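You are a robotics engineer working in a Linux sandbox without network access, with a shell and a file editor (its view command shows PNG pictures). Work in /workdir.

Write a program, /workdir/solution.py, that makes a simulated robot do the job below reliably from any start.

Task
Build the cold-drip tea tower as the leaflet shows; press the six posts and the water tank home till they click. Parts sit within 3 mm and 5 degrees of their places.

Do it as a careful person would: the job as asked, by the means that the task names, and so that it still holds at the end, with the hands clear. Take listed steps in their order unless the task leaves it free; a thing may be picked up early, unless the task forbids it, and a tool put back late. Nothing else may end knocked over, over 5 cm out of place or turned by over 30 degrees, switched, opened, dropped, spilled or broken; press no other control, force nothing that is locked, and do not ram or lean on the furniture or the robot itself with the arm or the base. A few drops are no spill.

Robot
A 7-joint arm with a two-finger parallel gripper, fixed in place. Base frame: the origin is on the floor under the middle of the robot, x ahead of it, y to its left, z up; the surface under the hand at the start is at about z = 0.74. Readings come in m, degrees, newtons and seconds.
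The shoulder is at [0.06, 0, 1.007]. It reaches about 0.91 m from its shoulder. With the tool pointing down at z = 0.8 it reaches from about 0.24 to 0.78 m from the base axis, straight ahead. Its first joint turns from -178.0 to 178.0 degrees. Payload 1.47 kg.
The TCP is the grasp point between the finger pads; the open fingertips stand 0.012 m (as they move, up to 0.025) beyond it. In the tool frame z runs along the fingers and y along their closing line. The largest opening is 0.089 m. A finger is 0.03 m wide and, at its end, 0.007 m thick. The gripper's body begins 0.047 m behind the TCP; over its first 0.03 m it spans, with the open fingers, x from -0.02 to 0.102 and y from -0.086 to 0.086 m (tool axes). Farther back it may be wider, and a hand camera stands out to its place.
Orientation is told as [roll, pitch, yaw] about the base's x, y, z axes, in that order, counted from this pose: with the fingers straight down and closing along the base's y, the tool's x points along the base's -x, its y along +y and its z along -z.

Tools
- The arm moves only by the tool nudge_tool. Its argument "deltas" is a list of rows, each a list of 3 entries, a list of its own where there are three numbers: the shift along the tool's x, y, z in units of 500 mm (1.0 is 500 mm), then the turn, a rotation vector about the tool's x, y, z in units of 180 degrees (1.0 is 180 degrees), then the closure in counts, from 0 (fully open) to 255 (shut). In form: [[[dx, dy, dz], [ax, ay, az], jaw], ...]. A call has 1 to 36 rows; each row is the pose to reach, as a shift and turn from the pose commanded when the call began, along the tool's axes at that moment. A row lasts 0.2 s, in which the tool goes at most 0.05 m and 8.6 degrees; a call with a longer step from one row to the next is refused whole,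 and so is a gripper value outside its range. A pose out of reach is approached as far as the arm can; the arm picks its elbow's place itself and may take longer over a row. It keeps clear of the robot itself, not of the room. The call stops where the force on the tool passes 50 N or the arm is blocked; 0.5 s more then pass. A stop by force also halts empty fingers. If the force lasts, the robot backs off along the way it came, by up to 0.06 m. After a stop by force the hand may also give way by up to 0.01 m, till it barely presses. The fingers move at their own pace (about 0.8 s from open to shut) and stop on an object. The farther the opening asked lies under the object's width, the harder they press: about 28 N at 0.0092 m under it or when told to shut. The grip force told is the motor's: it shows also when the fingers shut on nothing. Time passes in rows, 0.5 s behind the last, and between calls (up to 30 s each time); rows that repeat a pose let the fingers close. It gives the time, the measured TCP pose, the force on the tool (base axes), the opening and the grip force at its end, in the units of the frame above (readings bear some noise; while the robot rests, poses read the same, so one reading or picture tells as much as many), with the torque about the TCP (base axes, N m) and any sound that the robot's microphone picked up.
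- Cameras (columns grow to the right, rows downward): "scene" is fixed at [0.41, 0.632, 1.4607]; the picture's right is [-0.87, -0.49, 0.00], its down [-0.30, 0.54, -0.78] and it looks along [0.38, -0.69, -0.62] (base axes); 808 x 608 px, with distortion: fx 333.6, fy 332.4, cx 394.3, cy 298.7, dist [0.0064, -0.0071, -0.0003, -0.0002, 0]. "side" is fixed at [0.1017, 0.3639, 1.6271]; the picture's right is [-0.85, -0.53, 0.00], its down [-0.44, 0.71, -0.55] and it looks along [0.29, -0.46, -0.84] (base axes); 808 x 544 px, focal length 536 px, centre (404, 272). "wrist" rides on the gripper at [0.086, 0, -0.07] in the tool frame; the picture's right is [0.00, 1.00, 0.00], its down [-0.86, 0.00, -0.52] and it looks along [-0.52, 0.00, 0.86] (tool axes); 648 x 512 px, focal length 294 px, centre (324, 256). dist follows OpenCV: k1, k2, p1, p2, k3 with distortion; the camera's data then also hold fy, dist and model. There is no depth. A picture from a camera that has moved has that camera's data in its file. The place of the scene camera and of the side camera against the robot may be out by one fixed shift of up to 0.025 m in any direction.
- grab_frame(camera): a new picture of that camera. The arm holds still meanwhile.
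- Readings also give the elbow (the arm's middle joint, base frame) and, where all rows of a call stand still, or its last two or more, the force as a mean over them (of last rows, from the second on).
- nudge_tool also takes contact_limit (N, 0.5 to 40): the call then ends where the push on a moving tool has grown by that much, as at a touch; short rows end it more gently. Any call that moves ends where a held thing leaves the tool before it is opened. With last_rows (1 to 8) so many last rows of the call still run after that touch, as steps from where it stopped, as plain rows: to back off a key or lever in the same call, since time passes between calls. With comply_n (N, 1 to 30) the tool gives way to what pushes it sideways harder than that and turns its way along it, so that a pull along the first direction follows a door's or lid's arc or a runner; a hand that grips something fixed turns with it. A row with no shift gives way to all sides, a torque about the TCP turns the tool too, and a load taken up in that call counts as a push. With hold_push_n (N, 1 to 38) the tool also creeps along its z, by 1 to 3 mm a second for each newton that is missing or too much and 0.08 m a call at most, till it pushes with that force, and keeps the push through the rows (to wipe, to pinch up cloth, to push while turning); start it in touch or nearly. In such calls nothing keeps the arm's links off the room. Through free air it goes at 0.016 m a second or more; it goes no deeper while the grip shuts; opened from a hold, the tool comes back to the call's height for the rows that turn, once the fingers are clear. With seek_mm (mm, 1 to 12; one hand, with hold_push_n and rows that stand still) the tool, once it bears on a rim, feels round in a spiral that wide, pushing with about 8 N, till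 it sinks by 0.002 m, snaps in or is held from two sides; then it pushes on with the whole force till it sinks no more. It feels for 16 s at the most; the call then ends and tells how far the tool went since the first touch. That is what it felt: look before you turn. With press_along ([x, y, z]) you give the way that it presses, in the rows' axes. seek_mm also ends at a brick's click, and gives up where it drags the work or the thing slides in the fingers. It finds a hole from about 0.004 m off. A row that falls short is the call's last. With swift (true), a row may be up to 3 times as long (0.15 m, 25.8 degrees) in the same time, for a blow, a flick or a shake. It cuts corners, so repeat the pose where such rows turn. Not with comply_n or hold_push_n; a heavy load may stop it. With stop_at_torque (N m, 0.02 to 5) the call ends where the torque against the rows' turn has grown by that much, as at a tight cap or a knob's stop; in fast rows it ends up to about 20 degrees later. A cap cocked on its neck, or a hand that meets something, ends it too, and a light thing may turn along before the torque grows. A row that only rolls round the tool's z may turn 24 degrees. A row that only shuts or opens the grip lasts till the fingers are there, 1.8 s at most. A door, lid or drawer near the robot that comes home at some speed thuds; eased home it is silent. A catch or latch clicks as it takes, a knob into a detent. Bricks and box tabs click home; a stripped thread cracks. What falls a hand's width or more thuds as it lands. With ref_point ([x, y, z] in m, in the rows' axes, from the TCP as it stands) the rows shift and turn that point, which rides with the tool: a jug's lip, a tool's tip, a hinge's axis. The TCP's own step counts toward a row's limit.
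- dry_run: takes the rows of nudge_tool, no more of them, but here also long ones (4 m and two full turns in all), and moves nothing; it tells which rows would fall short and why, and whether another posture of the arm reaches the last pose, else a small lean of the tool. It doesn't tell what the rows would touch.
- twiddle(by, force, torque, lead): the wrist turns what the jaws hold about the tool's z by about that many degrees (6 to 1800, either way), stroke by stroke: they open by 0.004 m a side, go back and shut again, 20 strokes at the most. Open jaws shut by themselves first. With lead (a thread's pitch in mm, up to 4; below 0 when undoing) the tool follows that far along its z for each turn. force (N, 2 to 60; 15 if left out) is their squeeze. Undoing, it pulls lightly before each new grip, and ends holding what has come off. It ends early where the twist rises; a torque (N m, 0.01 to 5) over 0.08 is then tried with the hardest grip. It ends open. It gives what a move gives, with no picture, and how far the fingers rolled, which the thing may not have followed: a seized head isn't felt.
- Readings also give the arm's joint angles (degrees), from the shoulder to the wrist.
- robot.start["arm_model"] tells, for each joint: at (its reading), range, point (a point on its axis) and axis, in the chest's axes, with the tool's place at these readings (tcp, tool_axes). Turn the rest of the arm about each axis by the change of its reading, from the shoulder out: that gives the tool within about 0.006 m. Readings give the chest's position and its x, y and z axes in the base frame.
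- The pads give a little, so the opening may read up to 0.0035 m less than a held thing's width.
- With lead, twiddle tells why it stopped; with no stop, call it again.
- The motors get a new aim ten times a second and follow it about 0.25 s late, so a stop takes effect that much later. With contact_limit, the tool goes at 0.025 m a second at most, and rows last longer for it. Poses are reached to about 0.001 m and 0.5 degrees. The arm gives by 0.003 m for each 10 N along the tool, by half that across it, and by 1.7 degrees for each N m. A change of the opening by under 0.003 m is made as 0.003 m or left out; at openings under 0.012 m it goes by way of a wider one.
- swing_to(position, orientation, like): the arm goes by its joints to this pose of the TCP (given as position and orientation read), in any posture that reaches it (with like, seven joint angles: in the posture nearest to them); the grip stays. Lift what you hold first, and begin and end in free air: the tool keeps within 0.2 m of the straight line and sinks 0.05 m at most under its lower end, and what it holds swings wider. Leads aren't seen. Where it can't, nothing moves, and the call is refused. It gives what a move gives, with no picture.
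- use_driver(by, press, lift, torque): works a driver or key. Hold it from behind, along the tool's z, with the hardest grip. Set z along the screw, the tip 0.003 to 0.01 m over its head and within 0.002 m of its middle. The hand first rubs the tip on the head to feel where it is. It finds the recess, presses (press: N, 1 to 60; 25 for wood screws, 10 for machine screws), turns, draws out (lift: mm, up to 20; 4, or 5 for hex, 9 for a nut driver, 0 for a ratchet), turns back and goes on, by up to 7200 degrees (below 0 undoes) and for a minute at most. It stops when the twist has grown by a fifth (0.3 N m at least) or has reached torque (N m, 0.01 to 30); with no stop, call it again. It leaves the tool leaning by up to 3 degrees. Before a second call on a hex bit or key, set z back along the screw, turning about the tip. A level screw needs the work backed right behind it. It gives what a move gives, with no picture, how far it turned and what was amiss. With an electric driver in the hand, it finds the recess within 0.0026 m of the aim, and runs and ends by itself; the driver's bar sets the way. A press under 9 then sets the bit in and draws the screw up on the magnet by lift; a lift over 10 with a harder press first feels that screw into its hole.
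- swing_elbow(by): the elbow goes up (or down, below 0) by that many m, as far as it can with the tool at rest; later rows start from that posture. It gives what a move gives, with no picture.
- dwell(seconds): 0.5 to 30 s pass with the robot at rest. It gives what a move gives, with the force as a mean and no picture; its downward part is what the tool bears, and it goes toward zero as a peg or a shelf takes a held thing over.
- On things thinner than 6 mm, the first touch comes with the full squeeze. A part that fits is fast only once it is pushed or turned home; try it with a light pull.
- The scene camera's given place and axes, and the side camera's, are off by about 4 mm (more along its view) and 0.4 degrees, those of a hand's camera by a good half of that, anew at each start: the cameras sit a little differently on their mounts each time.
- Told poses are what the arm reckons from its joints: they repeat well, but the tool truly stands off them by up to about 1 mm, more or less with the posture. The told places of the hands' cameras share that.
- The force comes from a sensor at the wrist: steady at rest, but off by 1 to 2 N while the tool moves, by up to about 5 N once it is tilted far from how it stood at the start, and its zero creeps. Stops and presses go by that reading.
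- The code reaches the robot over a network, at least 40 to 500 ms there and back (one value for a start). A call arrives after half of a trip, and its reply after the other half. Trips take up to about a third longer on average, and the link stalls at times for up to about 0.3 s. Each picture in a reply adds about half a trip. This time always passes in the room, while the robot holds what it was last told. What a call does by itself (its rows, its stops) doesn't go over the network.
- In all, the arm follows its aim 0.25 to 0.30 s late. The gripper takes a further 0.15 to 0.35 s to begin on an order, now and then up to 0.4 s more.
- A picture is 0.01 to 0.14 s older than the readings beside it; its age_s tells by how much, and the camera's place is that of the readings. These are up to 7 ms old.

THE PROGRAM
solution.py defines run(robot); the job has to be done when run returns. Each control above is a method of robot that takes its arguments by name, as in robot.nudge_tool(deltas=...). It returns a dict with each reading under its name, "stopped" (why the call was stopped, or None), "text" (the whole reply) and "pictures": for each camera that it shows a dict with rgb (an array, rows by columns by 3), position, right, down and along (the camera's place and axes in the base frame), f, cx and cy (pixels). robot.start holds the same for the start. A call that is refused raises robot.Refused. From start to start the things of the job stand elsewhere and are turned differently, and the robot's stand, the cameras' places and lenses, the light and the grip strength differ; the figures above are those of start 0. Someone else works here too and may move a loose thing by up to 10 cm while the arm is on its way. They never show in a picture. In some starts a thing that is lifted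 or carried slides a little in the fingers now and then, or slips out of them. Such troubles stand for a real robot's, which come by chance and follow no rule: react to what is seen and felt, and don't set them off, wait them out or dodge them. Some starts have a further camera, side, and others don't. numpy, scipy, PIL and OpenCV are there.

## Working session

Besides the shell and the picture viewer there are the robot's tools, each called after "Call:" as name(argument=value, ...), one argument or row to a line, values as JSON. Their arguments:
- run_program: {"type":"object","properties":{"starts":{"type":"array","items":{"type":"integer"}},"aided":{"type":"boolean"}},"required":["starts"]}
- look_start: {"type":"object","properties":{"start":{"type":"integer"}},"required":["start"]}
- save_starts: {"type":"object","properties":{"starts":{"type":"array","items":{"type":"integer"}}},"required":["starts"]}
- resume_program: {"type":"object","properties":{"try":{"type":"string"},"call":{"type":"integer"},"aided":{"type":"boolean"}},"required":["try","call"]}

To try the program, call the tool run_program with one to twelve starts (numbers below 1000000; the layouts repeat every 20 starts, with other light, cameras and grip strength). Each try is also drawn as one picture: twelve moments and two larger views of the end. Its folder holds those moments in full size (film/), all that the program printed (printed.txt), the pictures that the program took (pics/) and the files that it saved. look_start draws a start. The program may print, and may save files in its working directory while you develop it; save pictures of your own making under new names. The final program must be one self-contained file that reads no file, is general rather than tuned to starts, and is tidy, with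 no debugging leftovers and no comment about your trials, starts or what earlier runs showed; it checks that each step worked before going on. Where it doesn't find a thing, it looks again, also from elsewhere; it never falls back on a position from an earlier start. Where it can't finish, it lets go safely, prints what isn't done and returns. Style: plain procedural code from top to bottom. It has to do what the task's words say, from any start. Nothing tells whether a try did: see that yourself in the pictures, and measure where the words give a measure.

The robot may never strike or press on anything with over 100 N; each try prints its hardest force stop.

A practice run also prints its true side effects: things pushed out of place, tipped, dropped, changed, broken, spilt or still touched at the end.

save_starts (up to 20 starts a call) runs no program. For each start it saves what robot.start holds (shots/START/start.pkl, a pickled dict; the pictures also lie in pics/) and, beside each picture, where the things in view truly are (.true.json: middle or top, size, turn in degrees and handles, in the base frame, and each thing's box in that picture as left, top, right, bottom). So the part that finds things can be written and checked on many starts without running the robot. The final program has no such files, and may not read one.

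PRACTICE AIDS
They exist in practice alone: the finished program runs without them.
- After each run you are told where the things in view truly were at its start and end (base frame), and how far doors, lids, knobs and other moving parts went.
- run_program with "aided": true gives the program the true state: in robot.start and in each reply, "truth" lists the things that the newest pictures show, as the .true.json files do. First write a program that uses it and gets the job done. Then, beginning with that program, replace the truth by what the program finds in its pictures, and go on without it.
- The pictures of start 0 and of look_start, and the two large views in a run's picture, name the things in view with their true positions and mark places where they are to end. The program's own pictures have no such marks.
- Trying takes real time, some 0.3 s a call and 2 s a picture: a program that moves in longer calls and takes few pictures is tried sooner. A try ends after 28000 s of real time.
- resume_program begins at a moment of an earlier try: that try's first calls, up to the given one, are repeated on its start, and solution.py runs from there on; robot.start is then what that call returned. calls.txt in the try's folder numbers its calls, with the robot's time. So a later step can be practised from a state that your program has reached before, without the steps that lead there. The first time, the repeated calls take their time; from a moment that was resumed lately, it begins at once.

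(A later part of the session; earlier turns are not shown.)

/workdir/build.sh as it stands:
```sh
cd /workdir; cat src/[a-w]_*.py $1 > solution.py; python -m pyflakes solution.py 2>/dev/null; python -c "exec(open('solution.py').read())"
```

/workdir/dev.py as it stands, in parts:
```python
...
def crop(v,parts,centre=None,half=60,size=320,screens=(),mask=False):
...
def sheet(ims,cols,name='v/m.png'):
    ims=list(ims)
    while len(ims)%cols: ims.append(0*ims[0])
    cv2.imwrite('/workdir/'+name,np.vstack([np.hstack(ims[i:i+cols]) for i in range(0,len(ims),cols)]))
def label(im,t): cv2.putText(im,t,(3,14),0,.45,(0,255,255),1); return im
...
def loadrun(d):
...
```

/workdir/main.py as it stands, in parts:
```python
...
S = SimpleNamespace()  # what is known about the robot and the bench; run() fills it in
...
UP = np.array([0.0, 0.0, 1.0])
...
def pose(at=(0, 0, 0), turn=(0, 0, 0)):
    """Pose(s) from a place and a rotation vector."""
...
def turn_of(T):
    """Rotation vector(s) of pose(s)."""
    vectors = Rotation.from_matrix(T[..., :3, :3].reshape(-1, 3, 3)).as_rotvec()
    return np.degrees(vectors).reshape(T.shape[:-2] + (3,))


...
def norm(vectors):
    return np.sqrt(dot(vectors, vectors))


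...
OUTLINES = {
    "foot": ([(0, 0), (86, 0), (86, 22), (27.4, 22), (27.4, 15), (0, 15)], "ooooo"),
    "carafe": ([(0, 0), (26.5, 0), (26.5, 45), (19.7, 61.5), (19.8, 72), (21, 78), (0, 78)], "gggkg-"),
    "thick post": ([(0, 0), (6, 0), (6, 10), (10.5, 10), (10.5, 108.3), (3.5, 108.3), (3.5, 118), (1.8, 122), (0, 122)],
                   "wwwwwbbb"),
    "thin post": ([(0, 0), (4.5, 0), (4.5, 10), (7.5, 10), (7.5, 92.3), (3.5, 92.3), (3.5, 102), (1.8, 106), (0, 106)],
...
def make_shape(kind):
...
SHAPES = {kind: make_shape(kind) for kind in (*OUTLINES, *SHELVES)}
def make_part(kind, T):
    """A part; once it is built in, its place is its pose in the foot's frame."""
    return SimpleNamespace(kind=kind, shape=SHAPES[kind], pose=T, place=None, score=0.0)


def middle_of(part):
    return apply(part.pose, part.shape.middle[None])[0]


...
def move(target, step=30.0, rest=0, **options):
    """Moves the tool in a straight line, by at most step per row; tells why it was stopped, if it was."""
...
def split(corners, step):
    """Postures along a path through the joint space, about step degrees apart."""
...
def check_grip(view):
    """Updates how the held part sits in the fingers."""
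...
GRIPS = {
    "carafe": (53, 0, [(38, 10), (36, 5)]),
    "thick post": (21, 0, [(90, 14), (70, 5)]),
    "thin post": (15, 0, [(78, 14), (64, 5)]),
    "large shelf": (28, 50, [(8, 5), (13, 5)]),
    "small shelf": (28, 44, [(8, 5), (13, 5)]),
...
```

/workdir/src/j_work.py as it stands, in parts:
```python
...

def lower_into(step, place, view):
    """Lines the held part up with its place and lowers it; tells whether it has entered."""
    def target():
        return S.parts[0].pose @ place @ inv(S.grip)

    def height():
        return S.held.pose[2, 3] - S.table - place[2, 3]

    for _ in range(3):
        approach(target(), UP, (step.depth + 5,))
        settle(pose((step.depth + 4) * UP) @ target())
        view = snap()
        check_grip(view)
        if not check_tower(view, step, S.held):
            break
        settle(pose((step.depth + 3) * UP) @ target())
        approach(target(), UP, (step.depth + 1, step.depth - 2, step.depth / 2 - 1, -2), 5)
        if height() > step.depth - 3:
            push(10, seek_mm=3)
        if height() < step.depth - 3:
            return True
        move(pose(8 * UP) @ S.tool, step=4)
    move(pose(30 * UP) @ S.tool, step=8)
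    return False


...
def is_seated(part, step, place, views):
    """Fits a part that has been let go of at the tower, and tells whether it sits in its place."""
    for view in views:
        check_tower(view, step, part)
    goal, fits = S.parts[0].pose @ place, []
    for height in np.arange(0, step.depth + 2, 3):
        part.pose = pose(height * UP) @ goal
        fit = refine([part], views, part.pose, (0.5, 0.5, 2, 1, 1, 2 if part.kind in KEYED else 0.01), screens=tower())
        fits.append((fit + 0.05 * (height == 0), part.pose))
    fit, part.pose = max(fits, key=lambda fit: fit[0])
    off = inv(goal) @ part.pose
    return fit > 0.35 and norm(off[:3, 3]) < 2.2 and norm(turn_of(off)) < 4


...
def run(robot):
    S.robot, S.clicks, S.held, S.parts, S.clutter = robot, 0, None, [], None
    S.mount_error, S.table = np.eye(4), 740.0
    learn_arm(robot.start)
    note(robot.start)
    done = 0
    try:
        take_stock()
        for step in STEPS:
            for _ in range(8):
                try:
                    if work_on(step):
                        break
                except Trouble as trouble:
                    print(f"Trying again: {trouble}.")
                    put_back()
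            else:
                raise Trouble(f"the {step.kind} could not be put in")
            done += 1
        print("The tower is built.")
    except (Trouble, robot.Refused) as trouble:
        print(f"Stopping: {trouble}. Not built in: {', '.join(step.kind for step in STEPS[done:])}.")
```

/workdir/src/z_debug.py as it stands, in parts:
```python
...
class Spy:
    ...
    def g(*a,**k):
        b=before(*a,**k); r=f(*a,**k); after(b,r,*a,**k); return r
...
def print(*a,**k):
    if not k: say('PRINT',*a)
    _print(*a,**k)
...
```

View /workdir/v/m.png

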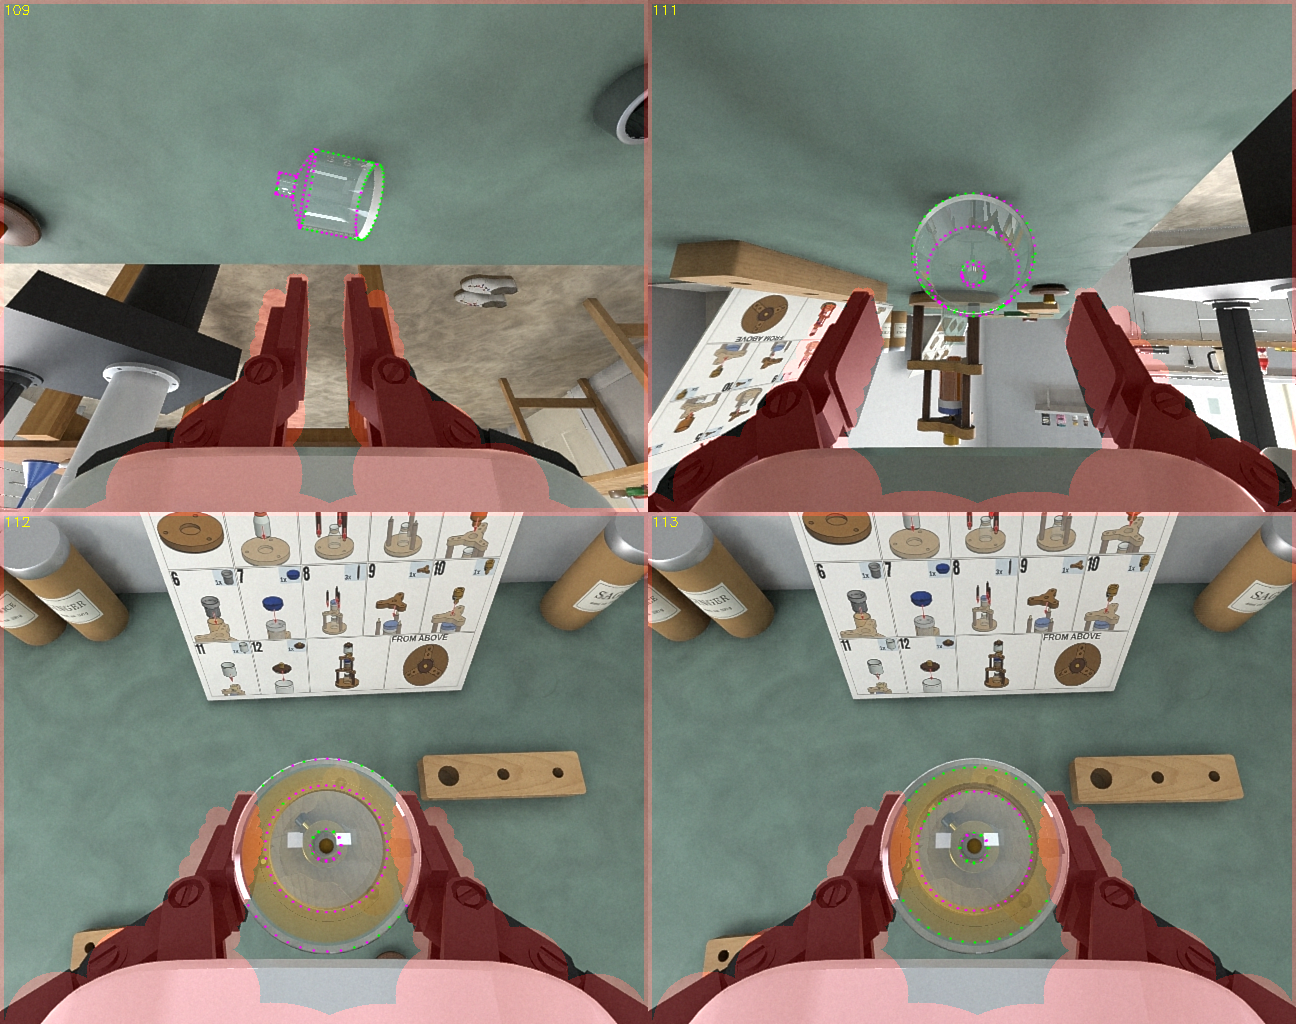

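```bash
cd /workdir; export OMP_NUM_THREADS=1 OPENBLAS_NUM_THREADS=1; cat > a4.py <<'E'
from dev import *
get,L=loadrun('012_start58')
v=get(112); st,held,_=v.extra
T=v.tool@held[1]
ims=[]
for inner in (26.2,):
    OUTLINES['tank']=([(0, 0), (7.9, 0), (7.9, 12.5), (29, 21.8), (29.2, 63.8), (29.2, 70), (inner,70),(inner,63.8),(0, 63.8)], "gggghhh-")
    SHAPES['tank']=make_shape('tank')
    p=make_part('tank',T)
    ims.append(crop(v,[],middle_of(p)+25*T[:3,2],40,640)); ims.append(crop(v,[p],middle_of(p)+25*T[:3,2],40,640))
    v=get(111); p=make_part('tank',[T for k,T,pl in v.extra[0] if k=='tank'][0])
    ims.append(crop(v,[],middle_of(p),45,640)); ims.append(crop(v,[p],middle_of(p),45,640))
sheet(ims,2)
E
python a4.py
```

```text
(no output)
```

View /workdir/v/m.png

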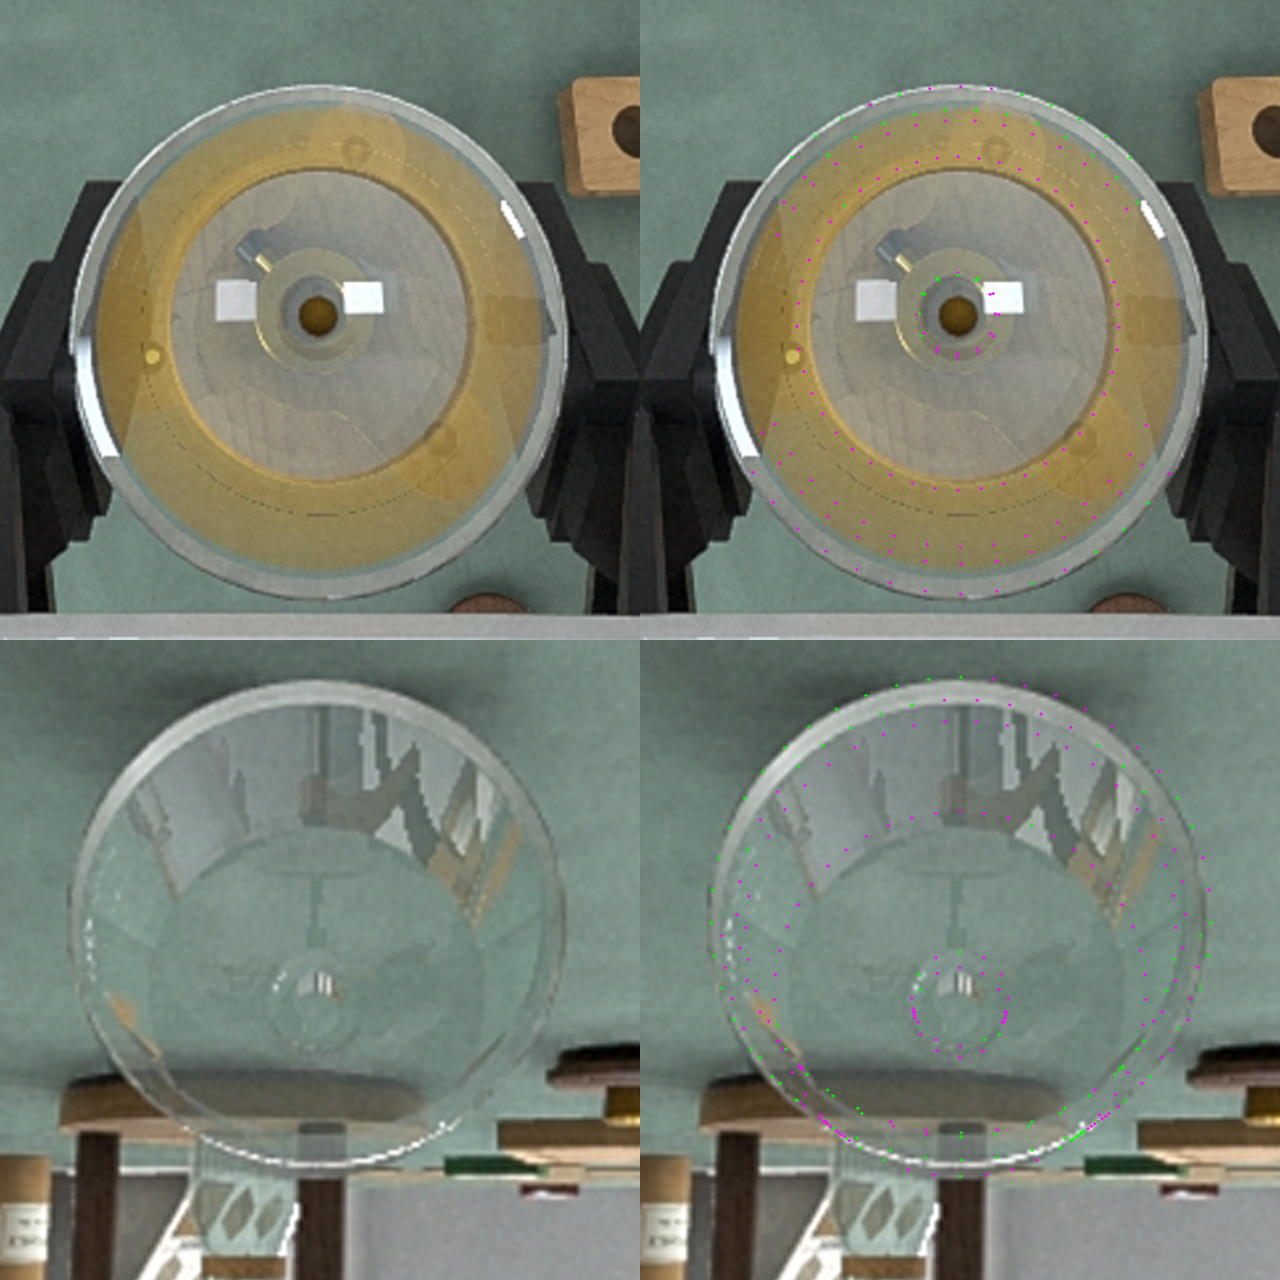

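```bash
cd /workdir; python - <<'E'
import re
p='src/j_work.py'; s=open(p).read()
s=s.replace("""    return fit > 0.35 and norm(off[:3, 3]) < 2.2 and norm(turn_of(off)) < 4""","""    return fit > 0.35 and norm(off[:2, 3]) < 2.2 and -5 < off[2, 3] < 2 and norm(turn_of(off)) < 4""")
s=s.replace("def lower_into(step, place, view):","def lower_into(step, place):").replace("lower_into(step, place, view):","lower_into(step, place):")
s=s.replace("""        print("The tower is built.")""","""        move(pose(40 * UP) @ S.tool)
        print("The tower is built.")""")
open(p,'w').write(s)
E
sh build.sh src/z_debug.py
```

```text
(no output)
```

Call:
run_program(
  starts=[40,41,42,43,44,45,66,47,48,49],
)

```text
start 40: the simulator could not run this start; take another

start 41: the program ran to its end; ended at 1304 s after 835 calls; force stops 0; side effects: none; picture: runs/013_start41/film.png
truly, at the start (base frame, m): tower foot middle [0.38, 0.249, 0.751], turned 49.0 degrees; small carafe middle [0.282, 0.365, 0.779], turned 160.0 degrees; large oak shelf middle [0.406, 0.536, 0.747], turned 112.0 degrees; amber brewing glass middle [0.618, 0.407, 0.775], turned 47.0 degrees; steel infuser middle [0.693, -0.012, 0.763], turned -101.0 degrees; drip dish middle [0.583, -0.024, 0.748], turned -51.0 degrees; small oak shelf middle [0.582, 0.17, 0.747], turned -125.0 degrees; drip nozzle middle [0.537, 0.385, 0.761], turned 21.0 degrees; tank lid middle [0.487, 0.091, 0.753], turned 1.0 degrees; thick post middle [0.126, 0.541, 0.808], turned -43.0 degrees; thick post middle [0.164, 0.505, 0.808], turned -43.0 degrees; thick post middle [0.202, 0.47, 0.808], turned -43.0 degrees; thin post middle [0.087, 0.5, 0.8], turned -43.0 degrees; thin post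 middle [0.125, 0.465, 0.8], turned -43.0 degrees; thin post middle [0.163, 0.429, 0.8], turned -43.0 degrees; water tank middle [0.769, 0.069, 0.769], turned -171.0 degrees
truly, at the end (base frame, m): tower foot middle [0.381, 0.249, 0.751], turned 49.0 degrees; small carafe middle [0.381, 0.249, 0.794], turned 127.0 degrees; large oak shelf middle [0.368, 0.261, 0.868], turned 49.0 degrees; amber brewing glass middle [0.381, 0.249, 0.888], turned -27.0 degrees; steel infuser middle [0.381, 0.248, 0.911], turned -71.0 degrees; drip dish middle [0.38, 0.248, 0.936], turned -45.0 degrees; small oak shelf middle [0.393, 0.253, 0.965], turned -71.0 degrees; drip nozzle middle [0.386, 0.246, 0.972], turned 53.0 degrees; tank lid middle [0.382, 0.249, 1.058], turned 5.0 degrees; thick post middle [0.445, 0.271, 0.812], turned -145.0 degrees; thick post middle [0.329, 0.293, 0.812], turned -55.0 degrees; thick post middle [0.368, 0.182, 0.812], turned -39.0 degrees; thin post middle [0.372, 0.204, 0.917], turned -65.0 degrees; thin post middle [0.346, 0.279, 0.917], turned -23.0 degrees; thin post middle [0.424, 0.264, 0.917], turned -147.0 degrees; water tank middle [0.381, 0.249, 1.016], turned -85.0 degrees
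The tower is built.
real time 2200

start 42: the simulator could not run this start; take another

start 43: the program did not end by itself; ended at 67 s after 53 calls; force stops 0; side effects: none; picture: runs/013_start43/film.png
truly, at the start (base frame, m): tower foot middle [0.612, 0.033, 0.751], turned 95.0 degrees; small carafe middle [0.454, 0.168, 0.779], turned -86.0 degrees; large oak shelf middle [0.641, 0.371, 0.747], turned -141.0 degrees; amber brewing glass middle [0.695, -0.392, 0.775], turned -21.0 degrees; steel infuser middle [0.547, -0.281, 0.763], turned -90.0 degrees; drip dish middle [0.377, -0.299, 0.748], turned 80.0 degrees; small oak shelf middle [0.501, -0.141, 0.747], turned -9.0 degrees; drip nozzle middle [0.482, -0.367, 0.761], turned -27.0 degrees; tank lid middle [0.434, 0.014, 0.753], turned -153.0 degrees; thick post middle [0.446, 0.437, 0.808], turned -83.0 degrees; thick post middle [0.453, 0.386, 0.808], turned -83.0 degrees; thick post middle [0.459, 0.334, 0.808], turned -83.0 degrees; thin post middle [0.39, 0.43, 0.8], turned -83.0 degrees; thin post middle [0.397, 0.378, 0.8], turned -83.0 degrees; thin post middle [0.404, 0.327, 0.8], turned -83.0 degrees; water tank middle [0.506, -0.238, 0.77], turned -58.0 degrees
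truly, at the end (base frame, m): tower foot middle [0.612, 0.033, 0.751], turned 95.0 degrees; small carafe middle [0.454, 0.168, 0.779], turned -86.0 degrees; large oak shelf middle [0.641, 0.371, 0.747], turned -141.0 degrees; amber brewing glass middle [0.695, -0.392, 0.775], turned -21.0 degrees; steel infuser middle [0.547, -0.281, 0.763], turned -90.0 degrees; drip dish middle [0.377, -0.299, 0.748], turned 80.0 degrees; small oak shelf middle [0.501, -0.141, 0.747], turned -9.0 degrees; drip nozzle middle [0.482, -0.367, 0.761], turned -27.0 degrees; tank lid middle [0.434, 0.014, 0.753], turned -153.0 degrees; thick post middle [0.446, 0.437, 0.808], turned -83.0 degrees; thick post middle [0.453, 0.386, 0.808], turned -83.0 degrees; thick post middle [0.459, 0.334, 0.808], turned -83.0 degrees; thin post middle [0.39, 0.43, 0.8], turned -83.0 degrees; thin post middle [0.397, 0.378, 0.8], turned -83.0 degrees; thin post middle [0.404, 0.327, 0.8], turned -83.0 degrees; water tank middle [0.506, -0.238, 0.77], turned -58.0 degrees

start 44: the program ran to its end; ended at 1312 s after 829 calls; force stops 0; side effects: none; picture: runs/013_start44/film.png
truly, at the start (base frame, m): tower foot middle [0.477, 0.331, 0.751], turned -51.0 degrees; small carafe middle [0.287, 0.297, 0.779], turned 111.0 degrees; large oak shelf middle [0.33, 0.508, 0.747], turned 133.0 degrees; amber brewing glass middle [0.698, 0.27, 0.775], turned 85.0 degrees; steel infuser middle [0.833, 0.051, 0.763], turned -70.0 degrees; drip dish middle [0.406, 0.059, 0.748], turned -109.0 degrees; small oak shelf middle [0.533, -0.026, 0.747], turned 125.0 degrees; drip nozzle middle [0.737, 0.141, 0.753], turned 146.0 degrees; tank lid middle [0.382, 0.19, 0.753],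 turned 79.0 degrees; thick post middle [0.198, 0.473, 0.808], turned -63.0 degrees; thick post middle [0.221, 0.427, 0.808], turned -63.0 degrees; thick post middle [0.245, 0.381, 0.808], turned -63.0 degrees; thin post middle [0.148, 0.448, 0.8], turned -63.0 degrees; thin post middle [0.172, 0.401, 0.8], turned -63.0 degrees; thin post middle [0.195, 0.355, 0.8], turned -63.0 degrees; water tank middle [0.568, 0.08, 0.768], turned 26.0 degrees
truly, at the end (base frame, m): tower foot middle [0.477, 0.331, 0.751], turned -51.0 degrees; small carafe middle [0.478, 0.331, 0.794], turned 122.0 degrees; large oak shelf middle [0.461, 0.337, 0.868], turned 70.0 degrees; amber brewing glass middle [0.477, 0.332, 0.888], turned 139.0 degrees; steel infuser middle [0.477, 0.332, 0.911], turned 14.0 degrees; drip dish middle [0.481, 0.334, 0.94], turned -118.0 degrees; small oak shelf middle [0.479, 0.32, 0.965], turned -170.0 degrees; drip nozzle middle [0.481, 0.329, 0.972], turned 68.0 degrees; tank lid middle [0.476, 0.332, 1.058], turned 104.0 degrees; thick post middle [0.488, 0.264, 0.812], turned -137.0 degrees; thick post middle [0.413, 0.355, 0.812], turned -54.0 degrees; thick post middle [0.53, 0.374, 0.812], turned -114.0 degrees; thin post middle [0.485, 0.286, 0.917], turned 128.0 degrees; thin post middle [0.434, 0.347, 0.917], turned -10.0 degrees; thin post middle [0.513, 0.361, 0.917], turned -148.0 degrees; water tank middle [0.476, 0.331, 1.016], turned -121.0 degrees
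Trying again: the arm finds no way.
The tower is built.
real time 2201

start 45: the simulator could not run this start; take another

start 66: the program ran to its end; ended at 2667 s after 1546 calls; force stops 0; side effects: none; picture: runs/013_start66/film.png
truly, at the start (base frame, m): tower foot middle [0.417, 0.422, 0.751], turned -53.0 degrees; small carafe middle [0.234, 0.328, 0.779], turned -58.0 degrees; large oak shelf middle [0.321, 0.663, 0.747], turned -127.0 degrees; amber brewing glass middle [0.423, 0.219, 0.775], turned 102.0 degrees; steel infuser middle [0.875, 0.228, 0.763], turned 44.0 degrees; drip dish middle [0.537, 0.086, 0.748], turned 105.0 degrees; small oak shelf middle [0.678, 0.07, 0.747], turned 135.0 degrees; drip nozzle middle [0.774, 0.348, 0.761], turned 39.0 degrees; tank lid middle [0.56, 0.252, 0.753], turned -123.0 degrees; thick post middle [0.119, 0.556, 0.808], turned -32.0 degrees; thick post middle [0.163, 0.529, 0.808], turned -32.0 degrees; thick post middle [0.207, 0.502, 0.808], turned -32.0 degrees; thin post middle [0.089, 0.509, 0.8], turned -32.0 degrees; thin post middle [0.134, 0.481, 0.8], turned -32.0 degrees; thin post middle [0.178, 0.454, 0.8], turned -32.0 degrees; water tank middle [0.629, 0.166, 0.769], turned 110.0 degrees
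truly, at the end (base frame, m): tower foot middle [0.414, 0.431, 0.751], turned -45.0 degrees; small carafe middle [0.414, 0.431, 0.794], turned -87.0 degrees; large oak shelf middle [0.419, 0.413, 0.868], turned -165.0 degrees; amber brewing glass middle [0.415, 0.431, 0.888], turned 86.0 degrees; steel infuser middle [0.414, 0.432, 0.911], turned 16.0 degrees; drip dish middle [0.414, 0.433, 0.936], turned 124.0 degrees; small oak shelf middle [0.678, 0.07, 0.747], turned 135.0 degrees; drip nozzle middle [0.774, 0.348, 0.761], turned 39.0 degrees; tank lid middle [0.56, 0.252, 0.753], turned -123.0 degrees; thick post middle [0.349, 0.448, 0.812], turned 148.0 degrees; thick post middle [0.432, 0.365, 0.812], turned -30.0 degrees; thick post middle [0.463, 0.478, 0.812], turned -108.0 degrees; thin post middle [0.427, 0.395, 0.926], turned 163.0 degrees; thin post middle [0.371, 0.442, 0.917], turned -17.0 degrees; thin post middle [0.448, 0.463, 0.917], turned -145.0 degrees; water tank middle [0.629, 0.166, 0.769], turned 110.0 degrees
Trying again: the thin post does not sit in its place.
Trying again: there is no way to take the thin post.
Trying again: there is no way to take the thin post.
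Trying again: there is no way to take the thin post.
Trying again: there is no way to take the thin post.
Trying again: there is no way to take the thin post.
Trying again: there is no way to take the thin post.
Trying again: there is no way to take the thin post.
Stopping: the thin post could not be put in. Not built in: thin post, small shelf, nozzle, tank, lid.
real time 3428

start 47: the program ran to its end; ended at 1859 s after 950 calls; force stops 1, the hardest at 64 N; side effects: none; picture: runs/013_start47/film.png
truly, at the start (base frame, m): tower foot middle [0.525, -0.044, 0.751], turned -136.0 degrees; small carafe middle [0.346, 0.024, 0.779], turned 141.0 degrees; large oak shelf middle [0.552, 0.248, 0.747], turned 133.0 degrees; amber brewing glass middle [0.497, -0.391, 0.775], turned -81.0 degrees; steel infuser middle [0.414, -0.493, 0.763], turned 177.0 degrees; drip dish middle [0.354, -0.398, 0.748], turned -91.0 degrees; small oak shelf middle [0.446, -0.236, 0.747], turned -90.0 degrees; drip nozzle middle [0.662, -0.441, 0.761], turned -99.0 degrees; tank lid middle [0.267, -0.091, 0.753], turned -111.0 degrees; thick post middle [0.388, 0.284, 0.808], turned -107.0 degrees; thick post middle [0.373, 0.235, 0.808], turned -107.0 degrees; thick post middle [0.358, 0.185, 0.808], turned -107.0 degrees; thin post middle [0.335, 0.301, 0.8], turned -107.0 degrees; thin post middle [0.32, 0.251, 0.8], turned -107.0 degrees; thin post middle [0.304, 0.201, 0.8], turned -107.0 degrees; water tank middle [0.345, -0.294, 0.769], turned 83.0 degrees
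truly, at the end (base frame, m): tower foot middle [0.525, -0.044, 0.751], turned -136.0 degrees; small carafe middle [0.524, -0.044, 0.794], turned 96.0 degrees; large oak shelf middle [0.508, -0.048, 0.868], turned 104.0 degrees; amber brewing glass middle [0.526, -0.044, 0.888], turned -37.0 degrees; steel infuser middle [0.527, -0.044, 0.911], turned -139.0 degrees; drip dish middle [0.528, -0.044, 0.936], turned -47.0 degrees; small oak shelf middle [0.529, -0.033, 0.965], turned -16.0 degrees; drip nozzle middle [0.525, -0.049, 0.972], turned -17.0 degrees; tank lid middle [0.527, -0.044, 1.058], turned -170.0 degrees; thick post middle [0.571, -0.094, 0.812], turned -151.0 degrees; thick post middle [0.458, -0.06, 0.812], turned -169.0 degrees; thick post middle [0.544, 0.021, 0.812], turned -118.0 degrees; thin post middle [0.538, 0.0, 0.917], turned -100.0 degrees; thin post middle [0.481, -0.055, 0.917], turned -176.0 degrees; thin post middle [0.557, -0.078, 0.917], turned -168.0 degrees; water tank middle [0.527, -0.044, 1.016], turned -125.0 degrees
Trying again: the tank slipped out of the fingers.
Trying again: the lid slipped out of the fingers.
The tower is built.
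real time 2724

start 48: the program ran to its end; ended at 1842 s after 1171 calls; force stops 0; side effects: none; picture: runs/013_start48/film.png
truly, at the start (base frame, m): tower foot middle [0.515, 0.422, 0.751], turned -144.0 degrees; small carafe middle [0.038, 0.463, 0.779], turned -5.0 degrees; large oak shelf middle [0.26, 0.649, 0.747], turned 113.0 degrees; amber brewing glass middle [0.788, 0.055, 0.775], turned -134.0 degrees; steel infuser middle [0.46, 0.089, 0.763], turned -94.0 degrees; drip dish middle [0.711, 0.083, 0.748], turned -30.0 degrees; small oak shelf middle [0.565, 0.179, 0.747], turned 90.0 degrees; drip nozzle middle [0.741, 0.318, 0.761], turned 145.0 degrees; tank lid middle [0.32, 0.327, 0.753], turned 42.0 degrees; thick post middle [0.152, 0.57, 0.808], turned -44.0 degrees; thick post middle [0.189, 0.534, 0.808], turned -44.0 degrees; thick post middle [0.226, 0.498, 0.808], turned -44.0 degrees; thin post middle [0.113, 0.53, 0.8], turned -44.0 degrees; thin post middle [0.15, 0.494, 0.8], turned -44.0 degrees; thin post middle [0.187, 0.458, 0.8], turned -44.0 degrees; water tank middle [0.55, 0.113, 0.769], turned -136.0 degrees
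truly, at the end (base frame, m): tower foot middle [0.515, 0.422, 0.751], turned -144.0 degrees; small carafe middle [0.515, 0.422, 0.794], turned -43.0 degrees; large oak shelf middle [0.498, 0.419, 0.868], turned 96.0 degrees; amber brewing glass middle [0.514, 0.421, 0.888], turned -84.0 degrees; steel infuser middle [0.515, 0.422, 0.911], turned -28.0 degrees; drip dish middle [0.515, 0.422, 0.936], turned 19.0 degrees; small oak shelf middle [0.565, 0.179, 0.747], turned 90.0 degrees; drip nozzle middle [0.741, 0.318, 0.761], turned 145.0 degrees; tank lid middle [0.32, 0.327, 0.753], turned 42.0 degrees; thick post middle [0.543, 0.484, 0.812], turned -68.0 degrees; thick post middle [0.556, 0.367, 0.812], turned -128.0 degrees; thick post middle [0.448, 0.414, 0.812], turned -82.0 degrees; thin post middle [0.469, 0.416, 0.917], turned -112.0 degrees; thin post middle [0.533, 0.463, 0.917], turned -109.0 degrees; thin post middle [0.177, 0.458, 0.765], turned -35.0 degrees; water tank middle [0.55, 0.113, 0.769], turned -136.0 degrees
Trying again: the hand cannot put the thin post down there.
Trying again: the arm finds no way.
Trying again: the arm finds no way.
Trying again: the arm finds no way.
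Trying again: the arm finds no way.
Trying again: the arm finds no way.
Trying again: the arm finds no way.
Trying again: the arm finds no way.
Trying again: the arm finds no way.
Trying again: the arm finds no way.
Trying again: the arm finds no way.
Stopping: the thin post could not be put in. Not built in: thin post, small shelf, nozzle, tank, lid.
real time 2630

start 49: the program ran to its end; ended at 1816 s after 1135 calls; force stops 0; side effects: none; picture: runs/013_start49/film.png
truly, at the start (base frame, m): tower foot middle [0.554, -0.142, 0.751], turned -24.0 degrees; small carafe middle [0.335, -0.008, 0.779], turned -44.0 degrees; large oak shelf middle [0.591, 0.224, 0.747], turned 14.0 degrees; amber brewing glass middle [0.43, -0.582, 0.775], turned 59.0 degrees; steel infuser middle [0.665, -0.601, 0.763], turned -179.0 degrees; drip dish middle [0.411, -0.447, 0.748], turned -34.0 degrees; small oak shelf middle [0.332, -0.269, 0.747], turned -75.0 degrees; drip nozzle middle [0.491, -0.433, 0.761], turned 167.0 degrees; tank lid middle [0.393, -0.093, 0.753], turned 176.0 degrees; thick post middle [0.363, 0.214, 0.808], turned -70.0 degrees; thick post middle [0.381, 0.165, 0.808], turned -70.0 degrees; thick post middle [0.399, 0.116, 0.808], turned -70.0 degrees; thin post middle [0.31, 0.195, 0.8], turned -70.0 degrees; thin post middle [0.328, 0.146, 0.8], turned -70.0 degrees; thin post middle [0.346, 0.097, 0.8], turned -70.0 degrees; water tank middle [0.391, -0.445, 0.786], turned -133.0 degrees
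truly, at the end (base frame, m): tower foot middle [0.554, -0.142, 0.751], turned -24.0 degrees; small carafe middle [0.554, -0.142, 0.794], turned -113.0 degrees; large oak shelf middle [0.562, -0.126, 0.868], turned -24.0 degrees; amber brewing glass middle [0.554, -0.142, 0.888], turned 80.0 degrees; steel infuser middle [0.554, -0.143, 0.911], turned -98.0 degrees; drip dish middle [0.554, -0.143, 0.936], turned -27.0 degrees; small oak shelf middle [0.56, -0.131, 0.965], turned -24.0 degrees; drip nozzle middle [0.551, -0.137, 0.972], turned -145.0 degrees; tank lid middle [0.393, -0.093, 0.753], turned 176.0 degrees; thick post middle [0.582, -0.08, 0.812], turned -124.0 degrees; thick post middle [0.594, -0.197, 0.812], turned -137.0 degrees; thick post middle [0.486, -0.149, 0.812], turned -153.0 degrees; thin post middle [0.509, -0.146, 0.917], turned -94.0 degrees; thin post middle [0.574, -0.1, 0.917], turned -108.0 degrees; thin post middle [0.582, -0.179, 0.917], turned -125.0 degrees; water tank middle [0.531, 0.086, 0.769], turned -63.0 degrees
Trying again: the arm finds no way.
Trying again: the arm finds no way.
Trying again: the arm finds no way.
Trying again: the arm finds no way.
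Trying again: the arm finds no way.
Trying again: the arm finds no way.
Trying again: the arm finds no way.
Trying again: the arm finds no way.
Stopping: the tank could not be put in. Not built in: tank, lid.
real time 2609
```

```bash
cd /workdir; ls runs/013*/ | head -60; cat runs/013_start43/log.txt; cat runs/013_start43/printed.txt; tail -3 runs/013_start43/calls.txt; free -m
```

```text
runs/013_start40/:
log.txt
pics
printed.txt
solution.py

runs/013_start41/:
calls.txt
film
film.png
log.pkl
log.txt
pics
printed.txt
solution.py
state107.pkl
state150.pkl
state197.pkl
state242.pkl
state285.pkl
state335.pkl
state387.pkl
state434.pkl
state478.pkl
state541.pkl
state585.pkl
state628.pkl
state672.pkl
state718.pkl
state792.pkl

runs/013_start42/:
log.txt
pics
printed.txt
solution.py

runs/013_start43/:
calls.txt
film
film.png
log.txt
pics
printed.txt
solution.py

runs/013_start44/:
calls.txt
film
film.png
log.pkl
log.txt
pics
printed.txt
solution.py
state137.pkl
state182.pkl
state226.pkl
state271.pkl
state307.pkl
51 64.7 s swing_to
52 66.0 s dwell
53 66.2 s grab_frame
               total        used        free      shared  buff/cache   available
Mem:            3984         399        2631          13        1183        3585
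Swap:              0           0           0
```

```bash
cd /workdir; grep -n -B3 -A40 "== dish" runs/013_start44/log.txt | cut -c1-170 | head -120
```

```text
113-1432   approach [36.4 33.4 16.7 -2. ] False off [-0.   0.2 -1.3] 0.2 F [0.6, -2.3, 0.7]
114-1437  tower v70 True fits 0.75 0.48 change [ 0.5 -0.1] -0.07
115-1438  seated True fits [7.6 7.6 4.6 4.9 4.8 3.  2.9 2.7 2.7 2.2 2.7 2.5 2.1] [-0.4 -0.8 -0.9  0.2 -0.3  0. ]
116:1438 == dish (call 401)
117-1445 inspect dish 0.77->0.75 moved 1.3 tilt 0 [405.  60. 750.] [71, 72]
118-1446 plan dish cost 2.4 tilt 0 open 76 [ 10.   2.  -0. 154.  -0.  25. -20.] 
119-1454   approach [20  6  0] False off [0.5 0.1 0.3] 0.2 F [0.2, 0.5, 0.0]
120-1462  took: v73 fit 0.74/0.75 shift [ 0.5 -0.4 -0.1] w 53.6
121-1468  grip v74 fits [5.7 5.  4.8 5.8 5.7 4.3 5.6] change [ 0.3 -0.  -0.8] [-0.   2.2  0. ]
122-1468  tower v74 True fits 0.67 0.77 change [-1.3  1.1] 0.08
123-1471   approach [12.3] False off [-0.   0.5 11.9] 0.3 F [0.3, 0.4, -0.8]
124-1477  grip v75 fits [5.2 6.1 6.4 6.3 5.6 5.9 5.8] change [-9.1  0.1  5.8] [-0.   3.9 -0. ]
125-1478  tower v75 True fits 0.65 0.55 change [-0.3 -0.2] -0.04
126-1489    #440 nudge_tool stop: stopped in row 5: the force on the tool changed by as much as was asked; the commanded pose now lies on the ro | heard None F [0.1, 0.5,
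127-1489   approach [ 8.3  5.3  2.6 -2. ] True off [ 0.4 -0.   3.2] 0.6 F [0.1, 0.5, 0.1]
128-1494  tower v76 True fits 0.72 0.82 change [-0.5 -0.5] 0.04
129-1494  seated True fits [3.6 3.7 3.2 3.2] [-0.6 -0.2  0.7  0.4 -0.9 -0. ]
130-1494 == thin post (call 444)
131-1496 plan thin post cost 2.5 tilt 0 open 37 [ 69.  -5.  -0. 146.  -0.  39. -51.] 
132-1503 inspect thin post 0.59->0.70 moved 0.5 tilt 0 [195. 356. 801.] [77, 78]
133-1505 plan thin post cost 2.5 tilt 0 open 37 [ 69.  -5.  -0. 146.  -0.  39. -51.] 
134-1516   approach [20  6  0] False off [ 0.1  0.1 -0.1] 0.6 F [0.4, 0.3, -0.4]
135-1521  took: v79 fit 0.69/0.77 shift [ 0.7 -0.  -0.1] w 14.8
136-1531  grip v80 fits [6.7 5.6 5.  5.6 4.8 4.9 5.5] change [-2.4 -0.2 -0.1] [ 0.2 -1.2  0. ]
137-1531  tower v80 True fits 0.72 0.83 change [ 0.8 -0.9] -0.07
138-1533   approach [15.6] False off [-0.1 -0.4 15.5] 0.4 F [0.5, 0.3, -0.3]
139-1539  grip v81 fits [7.1 5.  5.5 4.7 5.2 4.6 5.8] change [-0.2  0.   0.3] [ 0.1  0.1 -0. ]
140-1539  tower v81 True fits 0.71 0.79 change [-0.  -0.1] -0.07
141-1549    #482 nudge_tool stop: stopped in row 5: the force on the tool changed by as much as was asked; the commanded pose now lies on the ro | heard None F [0.2, 0.1,
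142-1549   approach [11.6  8.6  4.3 -2. ] True off [ 0.7  0.1 10.7] 0.4 F [0.2, 0.1, 0.4]
143-1581   push 10 {'seek_mm': 3} moved [ 1.6  0.2 -1.5] F [0.3, 1.7, 7.0] []
144-1584   approach [15.6] False off [ 0.1  0.3 16.3] 0.1 F [0.7, 0.3, -0.7]
145-1589  grip v82 fits [7.4 5.9 6.6 5.4 5.7 5.9 5.3] change [-1.6 -0.1 -0.4] [ 0.  -0.7  0. ]
146-1589  tower v82 True fits 0.74 0.82 change [0.1 0.1] 0.05
147-1604   approach [11.6  8.6  4.3 -2. ] False off [0.4 0.1 0.2] 0.3 F [-0.2, -0.5, 1.2]
148-1608    #500 nudge_tool stop: None | heard snap F [-5.0, -3.7, 18.6] w 0.0148
149-1608   push 19.5 {} moved [ 1.2  1.  -1.7] F [-5.0, -3.7, 18.6] 
150-1612   push 2 {} moved [-0.3 -0.3  0.1] F [0.1, 0.1, 2.0] 
151-1618  tower v83 True fits 0.66 0.79 change [0.5 0. ] -0.01
152-1618  seated True fits [6.  5.8 4.  4.  3.5] [ 0.3  0.7  0.7  0.4 -0.2  0. ]
153-1618 == thin post (call 505)
154-1620 plan thin post cost 2.5 tilt 0 open 37 [ 74.   2.  -0. 138.  -0.  40. -46.] 
155-1628 inspect thin post 0.58->0.66 moved 0.3 tilt 0 [172. 402. 801.] [84, 85]
156-1630 plan thin post cost 2.5 tilt 0 open 37 [ 74.   2.  -0. 138.  -0.  40. -46.] 
```

```bash
cd /workdir; for r in 41 44 47 48 49 66; do echo "--- $r"; grep -E " grip v" runs/013_start$r/log.txt | awk -F'change' '{split($2,a,/[][ ]+/); m=0; for(i=2;i<=7;i++){x=a[i]<0?-a[i]:a[i]; if(x>m)m=x}; if(m>2.5) print $0}' | cut -c1-150; done
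```

```text
--- 41
1470  grip v77 fits [5.8 6.5 7.1 5.3 5.9 6.1 6.2] change [-3.9 -0.1  5.2] [  0.  -29.4  -0. ]
2024  grip v113 fits [4.4 4.4 3.8 3.7 4.6 4.6 4.2] change [-0.5  0.  -3.3] [-0.  -3.1 -0. ]
--- 44
1212  grip v50 fits [8.2 4.8 4.6 4.  4.1 3.9 3.7] change [-2.7  0.4  1.3] [-0.1 -0.6 -0. ]
1477  grip v75 fits [5.2 6.1 6.4 6.3 5.6 5.9 5.8] change [-9.1  0.1  5.8] [-0.   3.9 -0. ]
2032  grip v111 fits [2.4 5.  4.6 4.6 4.4 4.8 4.9] change [-7.3  0.1 12.8] [-0.   0.8 -0. ]
--- 47
1836  grip v89 fits [7.5 5.2 6.1 5.3 6.7 5.4 6.4] change [-2.6 -0.2  0.8] [-0.  -0.9  0. ]
2694  grip v151 fits [6.1 5.9 6.2 6.2 6.  6.2 5.5] change [-1.8 -0.  -2.8] [-0.  -1.4  0. ]
--- 48
1508  grip v75 fits [5.4 6.6 6.3 6.5 6.  6.7 5.9] change [-2.2  0.1  4.1] [ -0.  -29.1   0. ]
1564  grip v80 fits [6.5 7.6 4.8 5.4 5.  5.  5. ] change [-36.7  -0.  -36.8] [ -0.  -32.9  -0. ]
1571  grip v81 fits [4.5 7.6 4.5 7.6 6.4 6.3 5.9] change [ 3.9  0.  -3.4] [-0.  0. -0.]
1636  grip v85 fits [4.4 6.3 6.9 8.6 7.4 6.5 8.3] change [ 7.4  0.  11.2] [-0.   0.9  0. ]
2553  grip v156 fits [8.3 5.5 6.1 5.8 5.4 5.5 5.4] change [ 2.1  0.1 -0.8] [-0.   2.6  0. ]
2618  grip v160 fits [8.2 5.1 5.2 5.5 5.8 5.1 6.9] change [2.6 0.1 0.1] [-0.   2.4  0. ]
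--- 49
1698  grip v96 fits [6.9 4.9 4.7 4.2 3.7 4.1 5.2] change [-3.5  0.2  0.8] [ 0.1 -2.6  0. ]
--- 66
1513  grip v80 fits [5.5 4.  3.9 3.  3.4 4.3 4.3] change [ 0.9  0.  -1.2] [-0.   2.6  0. ]
1523  grip v81 fits [5.4 4.7 6.1 6.1 6.4 6.1 5.2] change [-1.   0.   2.9] [  0.  -19.8   0. ]
```

```bash
cd /workdir; grep -n -A70 "== tank" runs/013_start47/log.txt | cut -c1-175 | head -90
```

```text
238:2331 == tank (call 728)
239-2342 inspect tank 0.44->0.51 moved 0.4 tilt 90 [ 345. -293.  771.] [112, 113]
240-2343 plan tank cost 2.7 tilt 30 open 80 [-82.  44.  -0. 152. -62. -68. -34.] 
241-2356   approach [20  6  0] False off [-0.3 -0.3  0.1] 0.1 F [1.1, -0.8, 0.8]
242-2366    #751 nudge_tool stop: stopped in row 3: the held thing left the tool; the commanded pose is now the measured one | heard None F [1.9, -0.8, 18.3] w 0.0
243-2366 PRINT Trying again: the tank slipped out of the fingers.
244:2366 == tank (call 751)
245-2368    #752 swing_to stop: the force on the tool passed its limit at 64 N (the readings are from after the stop); the commanded pose is n | heard None F [1.7, -0.6, 3.3] 
246-2380 inspect tank 0.51->0.25 moved 118.2 tilt 56 [ 319. -399.  775.] [115, 116]
247-2486  find_tower [ -0.1   0.8   0.1   0.   -0.  120.1]
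248-2515 inspect tank 0.48->0.49 moved 0.8 tilt 90 [ 322. -403.  770.] [137, 138]
249-2517 stock table 740.5 [-1.5  1.4  1.5  0.1  0.1 -0.1] foot 0.77 large 0.63 small 0.68 thick 0.63 thick 0.65 thick 0.68 thin  0.61 thin  0.62 thin  0.62 infus 0.61 nozzl 0
250-2527 inspect tank 0.49->0.49 moved 0.4 tilt 90 [ 322. -403.  770.] [139, 140]
251-2529 plan tank cost 2.8 tilt 30 open 80 [ -83.   39.    2.  110.   57.   74. -132.] 
252-2544   approach [20  6  0] False off [ 0.1  0.  -0.6] 0.3 F [1.0, -0.9, 0.9]
253-2555  took: v141 fit 0.49/0.50 shift [-1.2 -0.4 -0.2] w 58.0
254-2570  grip v142 fits [3.  2.2 2.8 2.3 2.6 2.5 2.4] change [-1.   0.  -0.1] [-0.  -0.6  0. ]
255-2571  tower v142 True fits 0.61 0.61 change [1.3 0.2] -0.26
256-2574   approach [17.2] False off [-0.6 -0.2 17.4] 0.3 F [0.5, 0.4, 0.3]
257-2584  grip v143 fits [3.  2.4 2.3 2.4 3.  2.3 2.5] change [ 1.6 -0.  -0.8] [ 0.   0.2 -0. ]
258-2584  tower v143 True fits 0.57 0.51 change [0. 0.] -0.04
259-2607    #881 nudge_tool stop: stopped in row 5: the force on the tool changed by as much as was asked; the commanded pose now lies on the ro | heard None F [0.0, 0.5, 2.3]
260-2607   approach [13.2 10.2  5.1 -2. ] True off [-0.2  0.   1.8] 0.2 F [0.0, 0.5, 2.3]
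261-2614   push 19.5 {} moved [-0.1  0.  -1.2] F [-4.6, 0.0, 18.8] 
262-2622    #883 nudge_tool stop: None | heard snap F [-7.4, 0.5, 25.3] w 0.0569
263-2622   push 30 {} moved [ 0.9  0.4 -6. ] F [-7.4, 0.5, 25.3] 
264-2630   push 2 {} moved [-0.4 -0.4  0.1] F [0.1, 0.4, 0.6] 
265-2637  tower v144 True fits 0.55 0.32 change [ 0.1 -0.4] -0.19
266-2637  seated True fits [5.1 2.2 2.2 1.9 2.1] [-0.5 -0.1 -0.3  0.1 -0.2 -0. ]
267-2637 == lid (call 888)
268-2646 inspect lid 0.63->0.72 moved 1.2 tilt 0 [268. -90. 749.] [145, 146]
269-2647 plan lid cost 3.8 tilt 15 open 40 [-25. -13.   0. 163.   2.  44.   4.] 
270-2656   approach [20  6  0] False off [0.3 0.6 0.2] 0.2 F [-0.2, 0.7, 0.6]
271-2662    #909 nudge_tool stop: stopped in row 4: the held thing left the tool; the commanded pose is now the measured one | heard None F [0.2, 0.6, 0.6] w 0.0
272-2662 PRINT Trying again: the lid slipped out of the fingers.
273-2662 == lid (call 909)
274-2668 inspect lid 0.72->0.69 moved 14.8 tilt 0 [270. -89. 749.] [148, 149]
275-2669 plan lid cost 3.8 tilt 15 open 40 [-24. -12.   0. 163.   2.  44.   4.] 
276-2680   approach [20  6  0] False off [ 0.1 -0.1 -0.1] 0.1 F [0.3, 0.6, 0.2]
277-2685  took: v150 fit 0.78/0.71 shift [-0.1  0.2  0.1] w 17.5
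278-2694  grip v151 fits [6.1 5.9 6.2 6.2 6.  6.2 5.5] change [-1.8 -0.  -2.8] [-0.  -1.4  0. ]
279-2694  tower v151 True fits 0.57 0.43 change [0.  0.6] 0.24
280-2697   approach [12.1] False off [ 0.1  0.8 11.8] 0.3 F [0.6, 0.3, 0.3]
281-2705  grip v152 fits [5.9 5.8 2.6 5.6 5.8 5.3 5.9] change [-0.2 -0.  -0.2] [-0.  -0.8  0. ]
282-2705  tower v152 True fits 0.54 0.47 change [ 0.  -0.1] -0.05
283-2717   approach [ 8.1  5.1  2.5 -2. ] False off [0.4 0.1 0.4] 0.3 F [0.3, 0.1, 3.8]
284-2722  tower v153 True fits 0.57 0.47 change [-0.3  0. ] 0.03
285-2722  seated True fits [7.7 7.8 7.8 3.2] [-0.1 -0.8  0.2  0.6  0.5 -0. ]
286-2724 PRINT The tower is built.
```

```bash
cd /workdir; export OMP_NUM_THREADS=1 OPENBLAS_NUM_THREADS=1; cat > g.py <<'E'
from dev import *
# usage: g.py run:n run:n ... ; shows held part before (stored grip) and after (next stored grip)
ims=[]; cache={}
for a in sys.argv[1:]:
    r,n=a.split(':'); n=int(n)
    get,L=loadrun(r)
    v=get(n); st,held,_=v.extra
    p=make_part(held[0],v.tool@held[1])
    c=middle_of(p)
    ims.append(label(crop(v,[],c,55,400),a)); ims.append(crop(v,[p],c,55,400))
    S.held,S.grip,S.width=p,held[1],GRIPS[p.kind][0]
    S.parts=[make_part(k,T) for k,T,pl in st]
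    check_grip(v); ims.append(crop(v,[p],c,55,400))
sheet(ims,3)
E
python g.py 013_start41:77 013_start44:75 013_start48:75 013_start66:81
```

```text
(no output)
```

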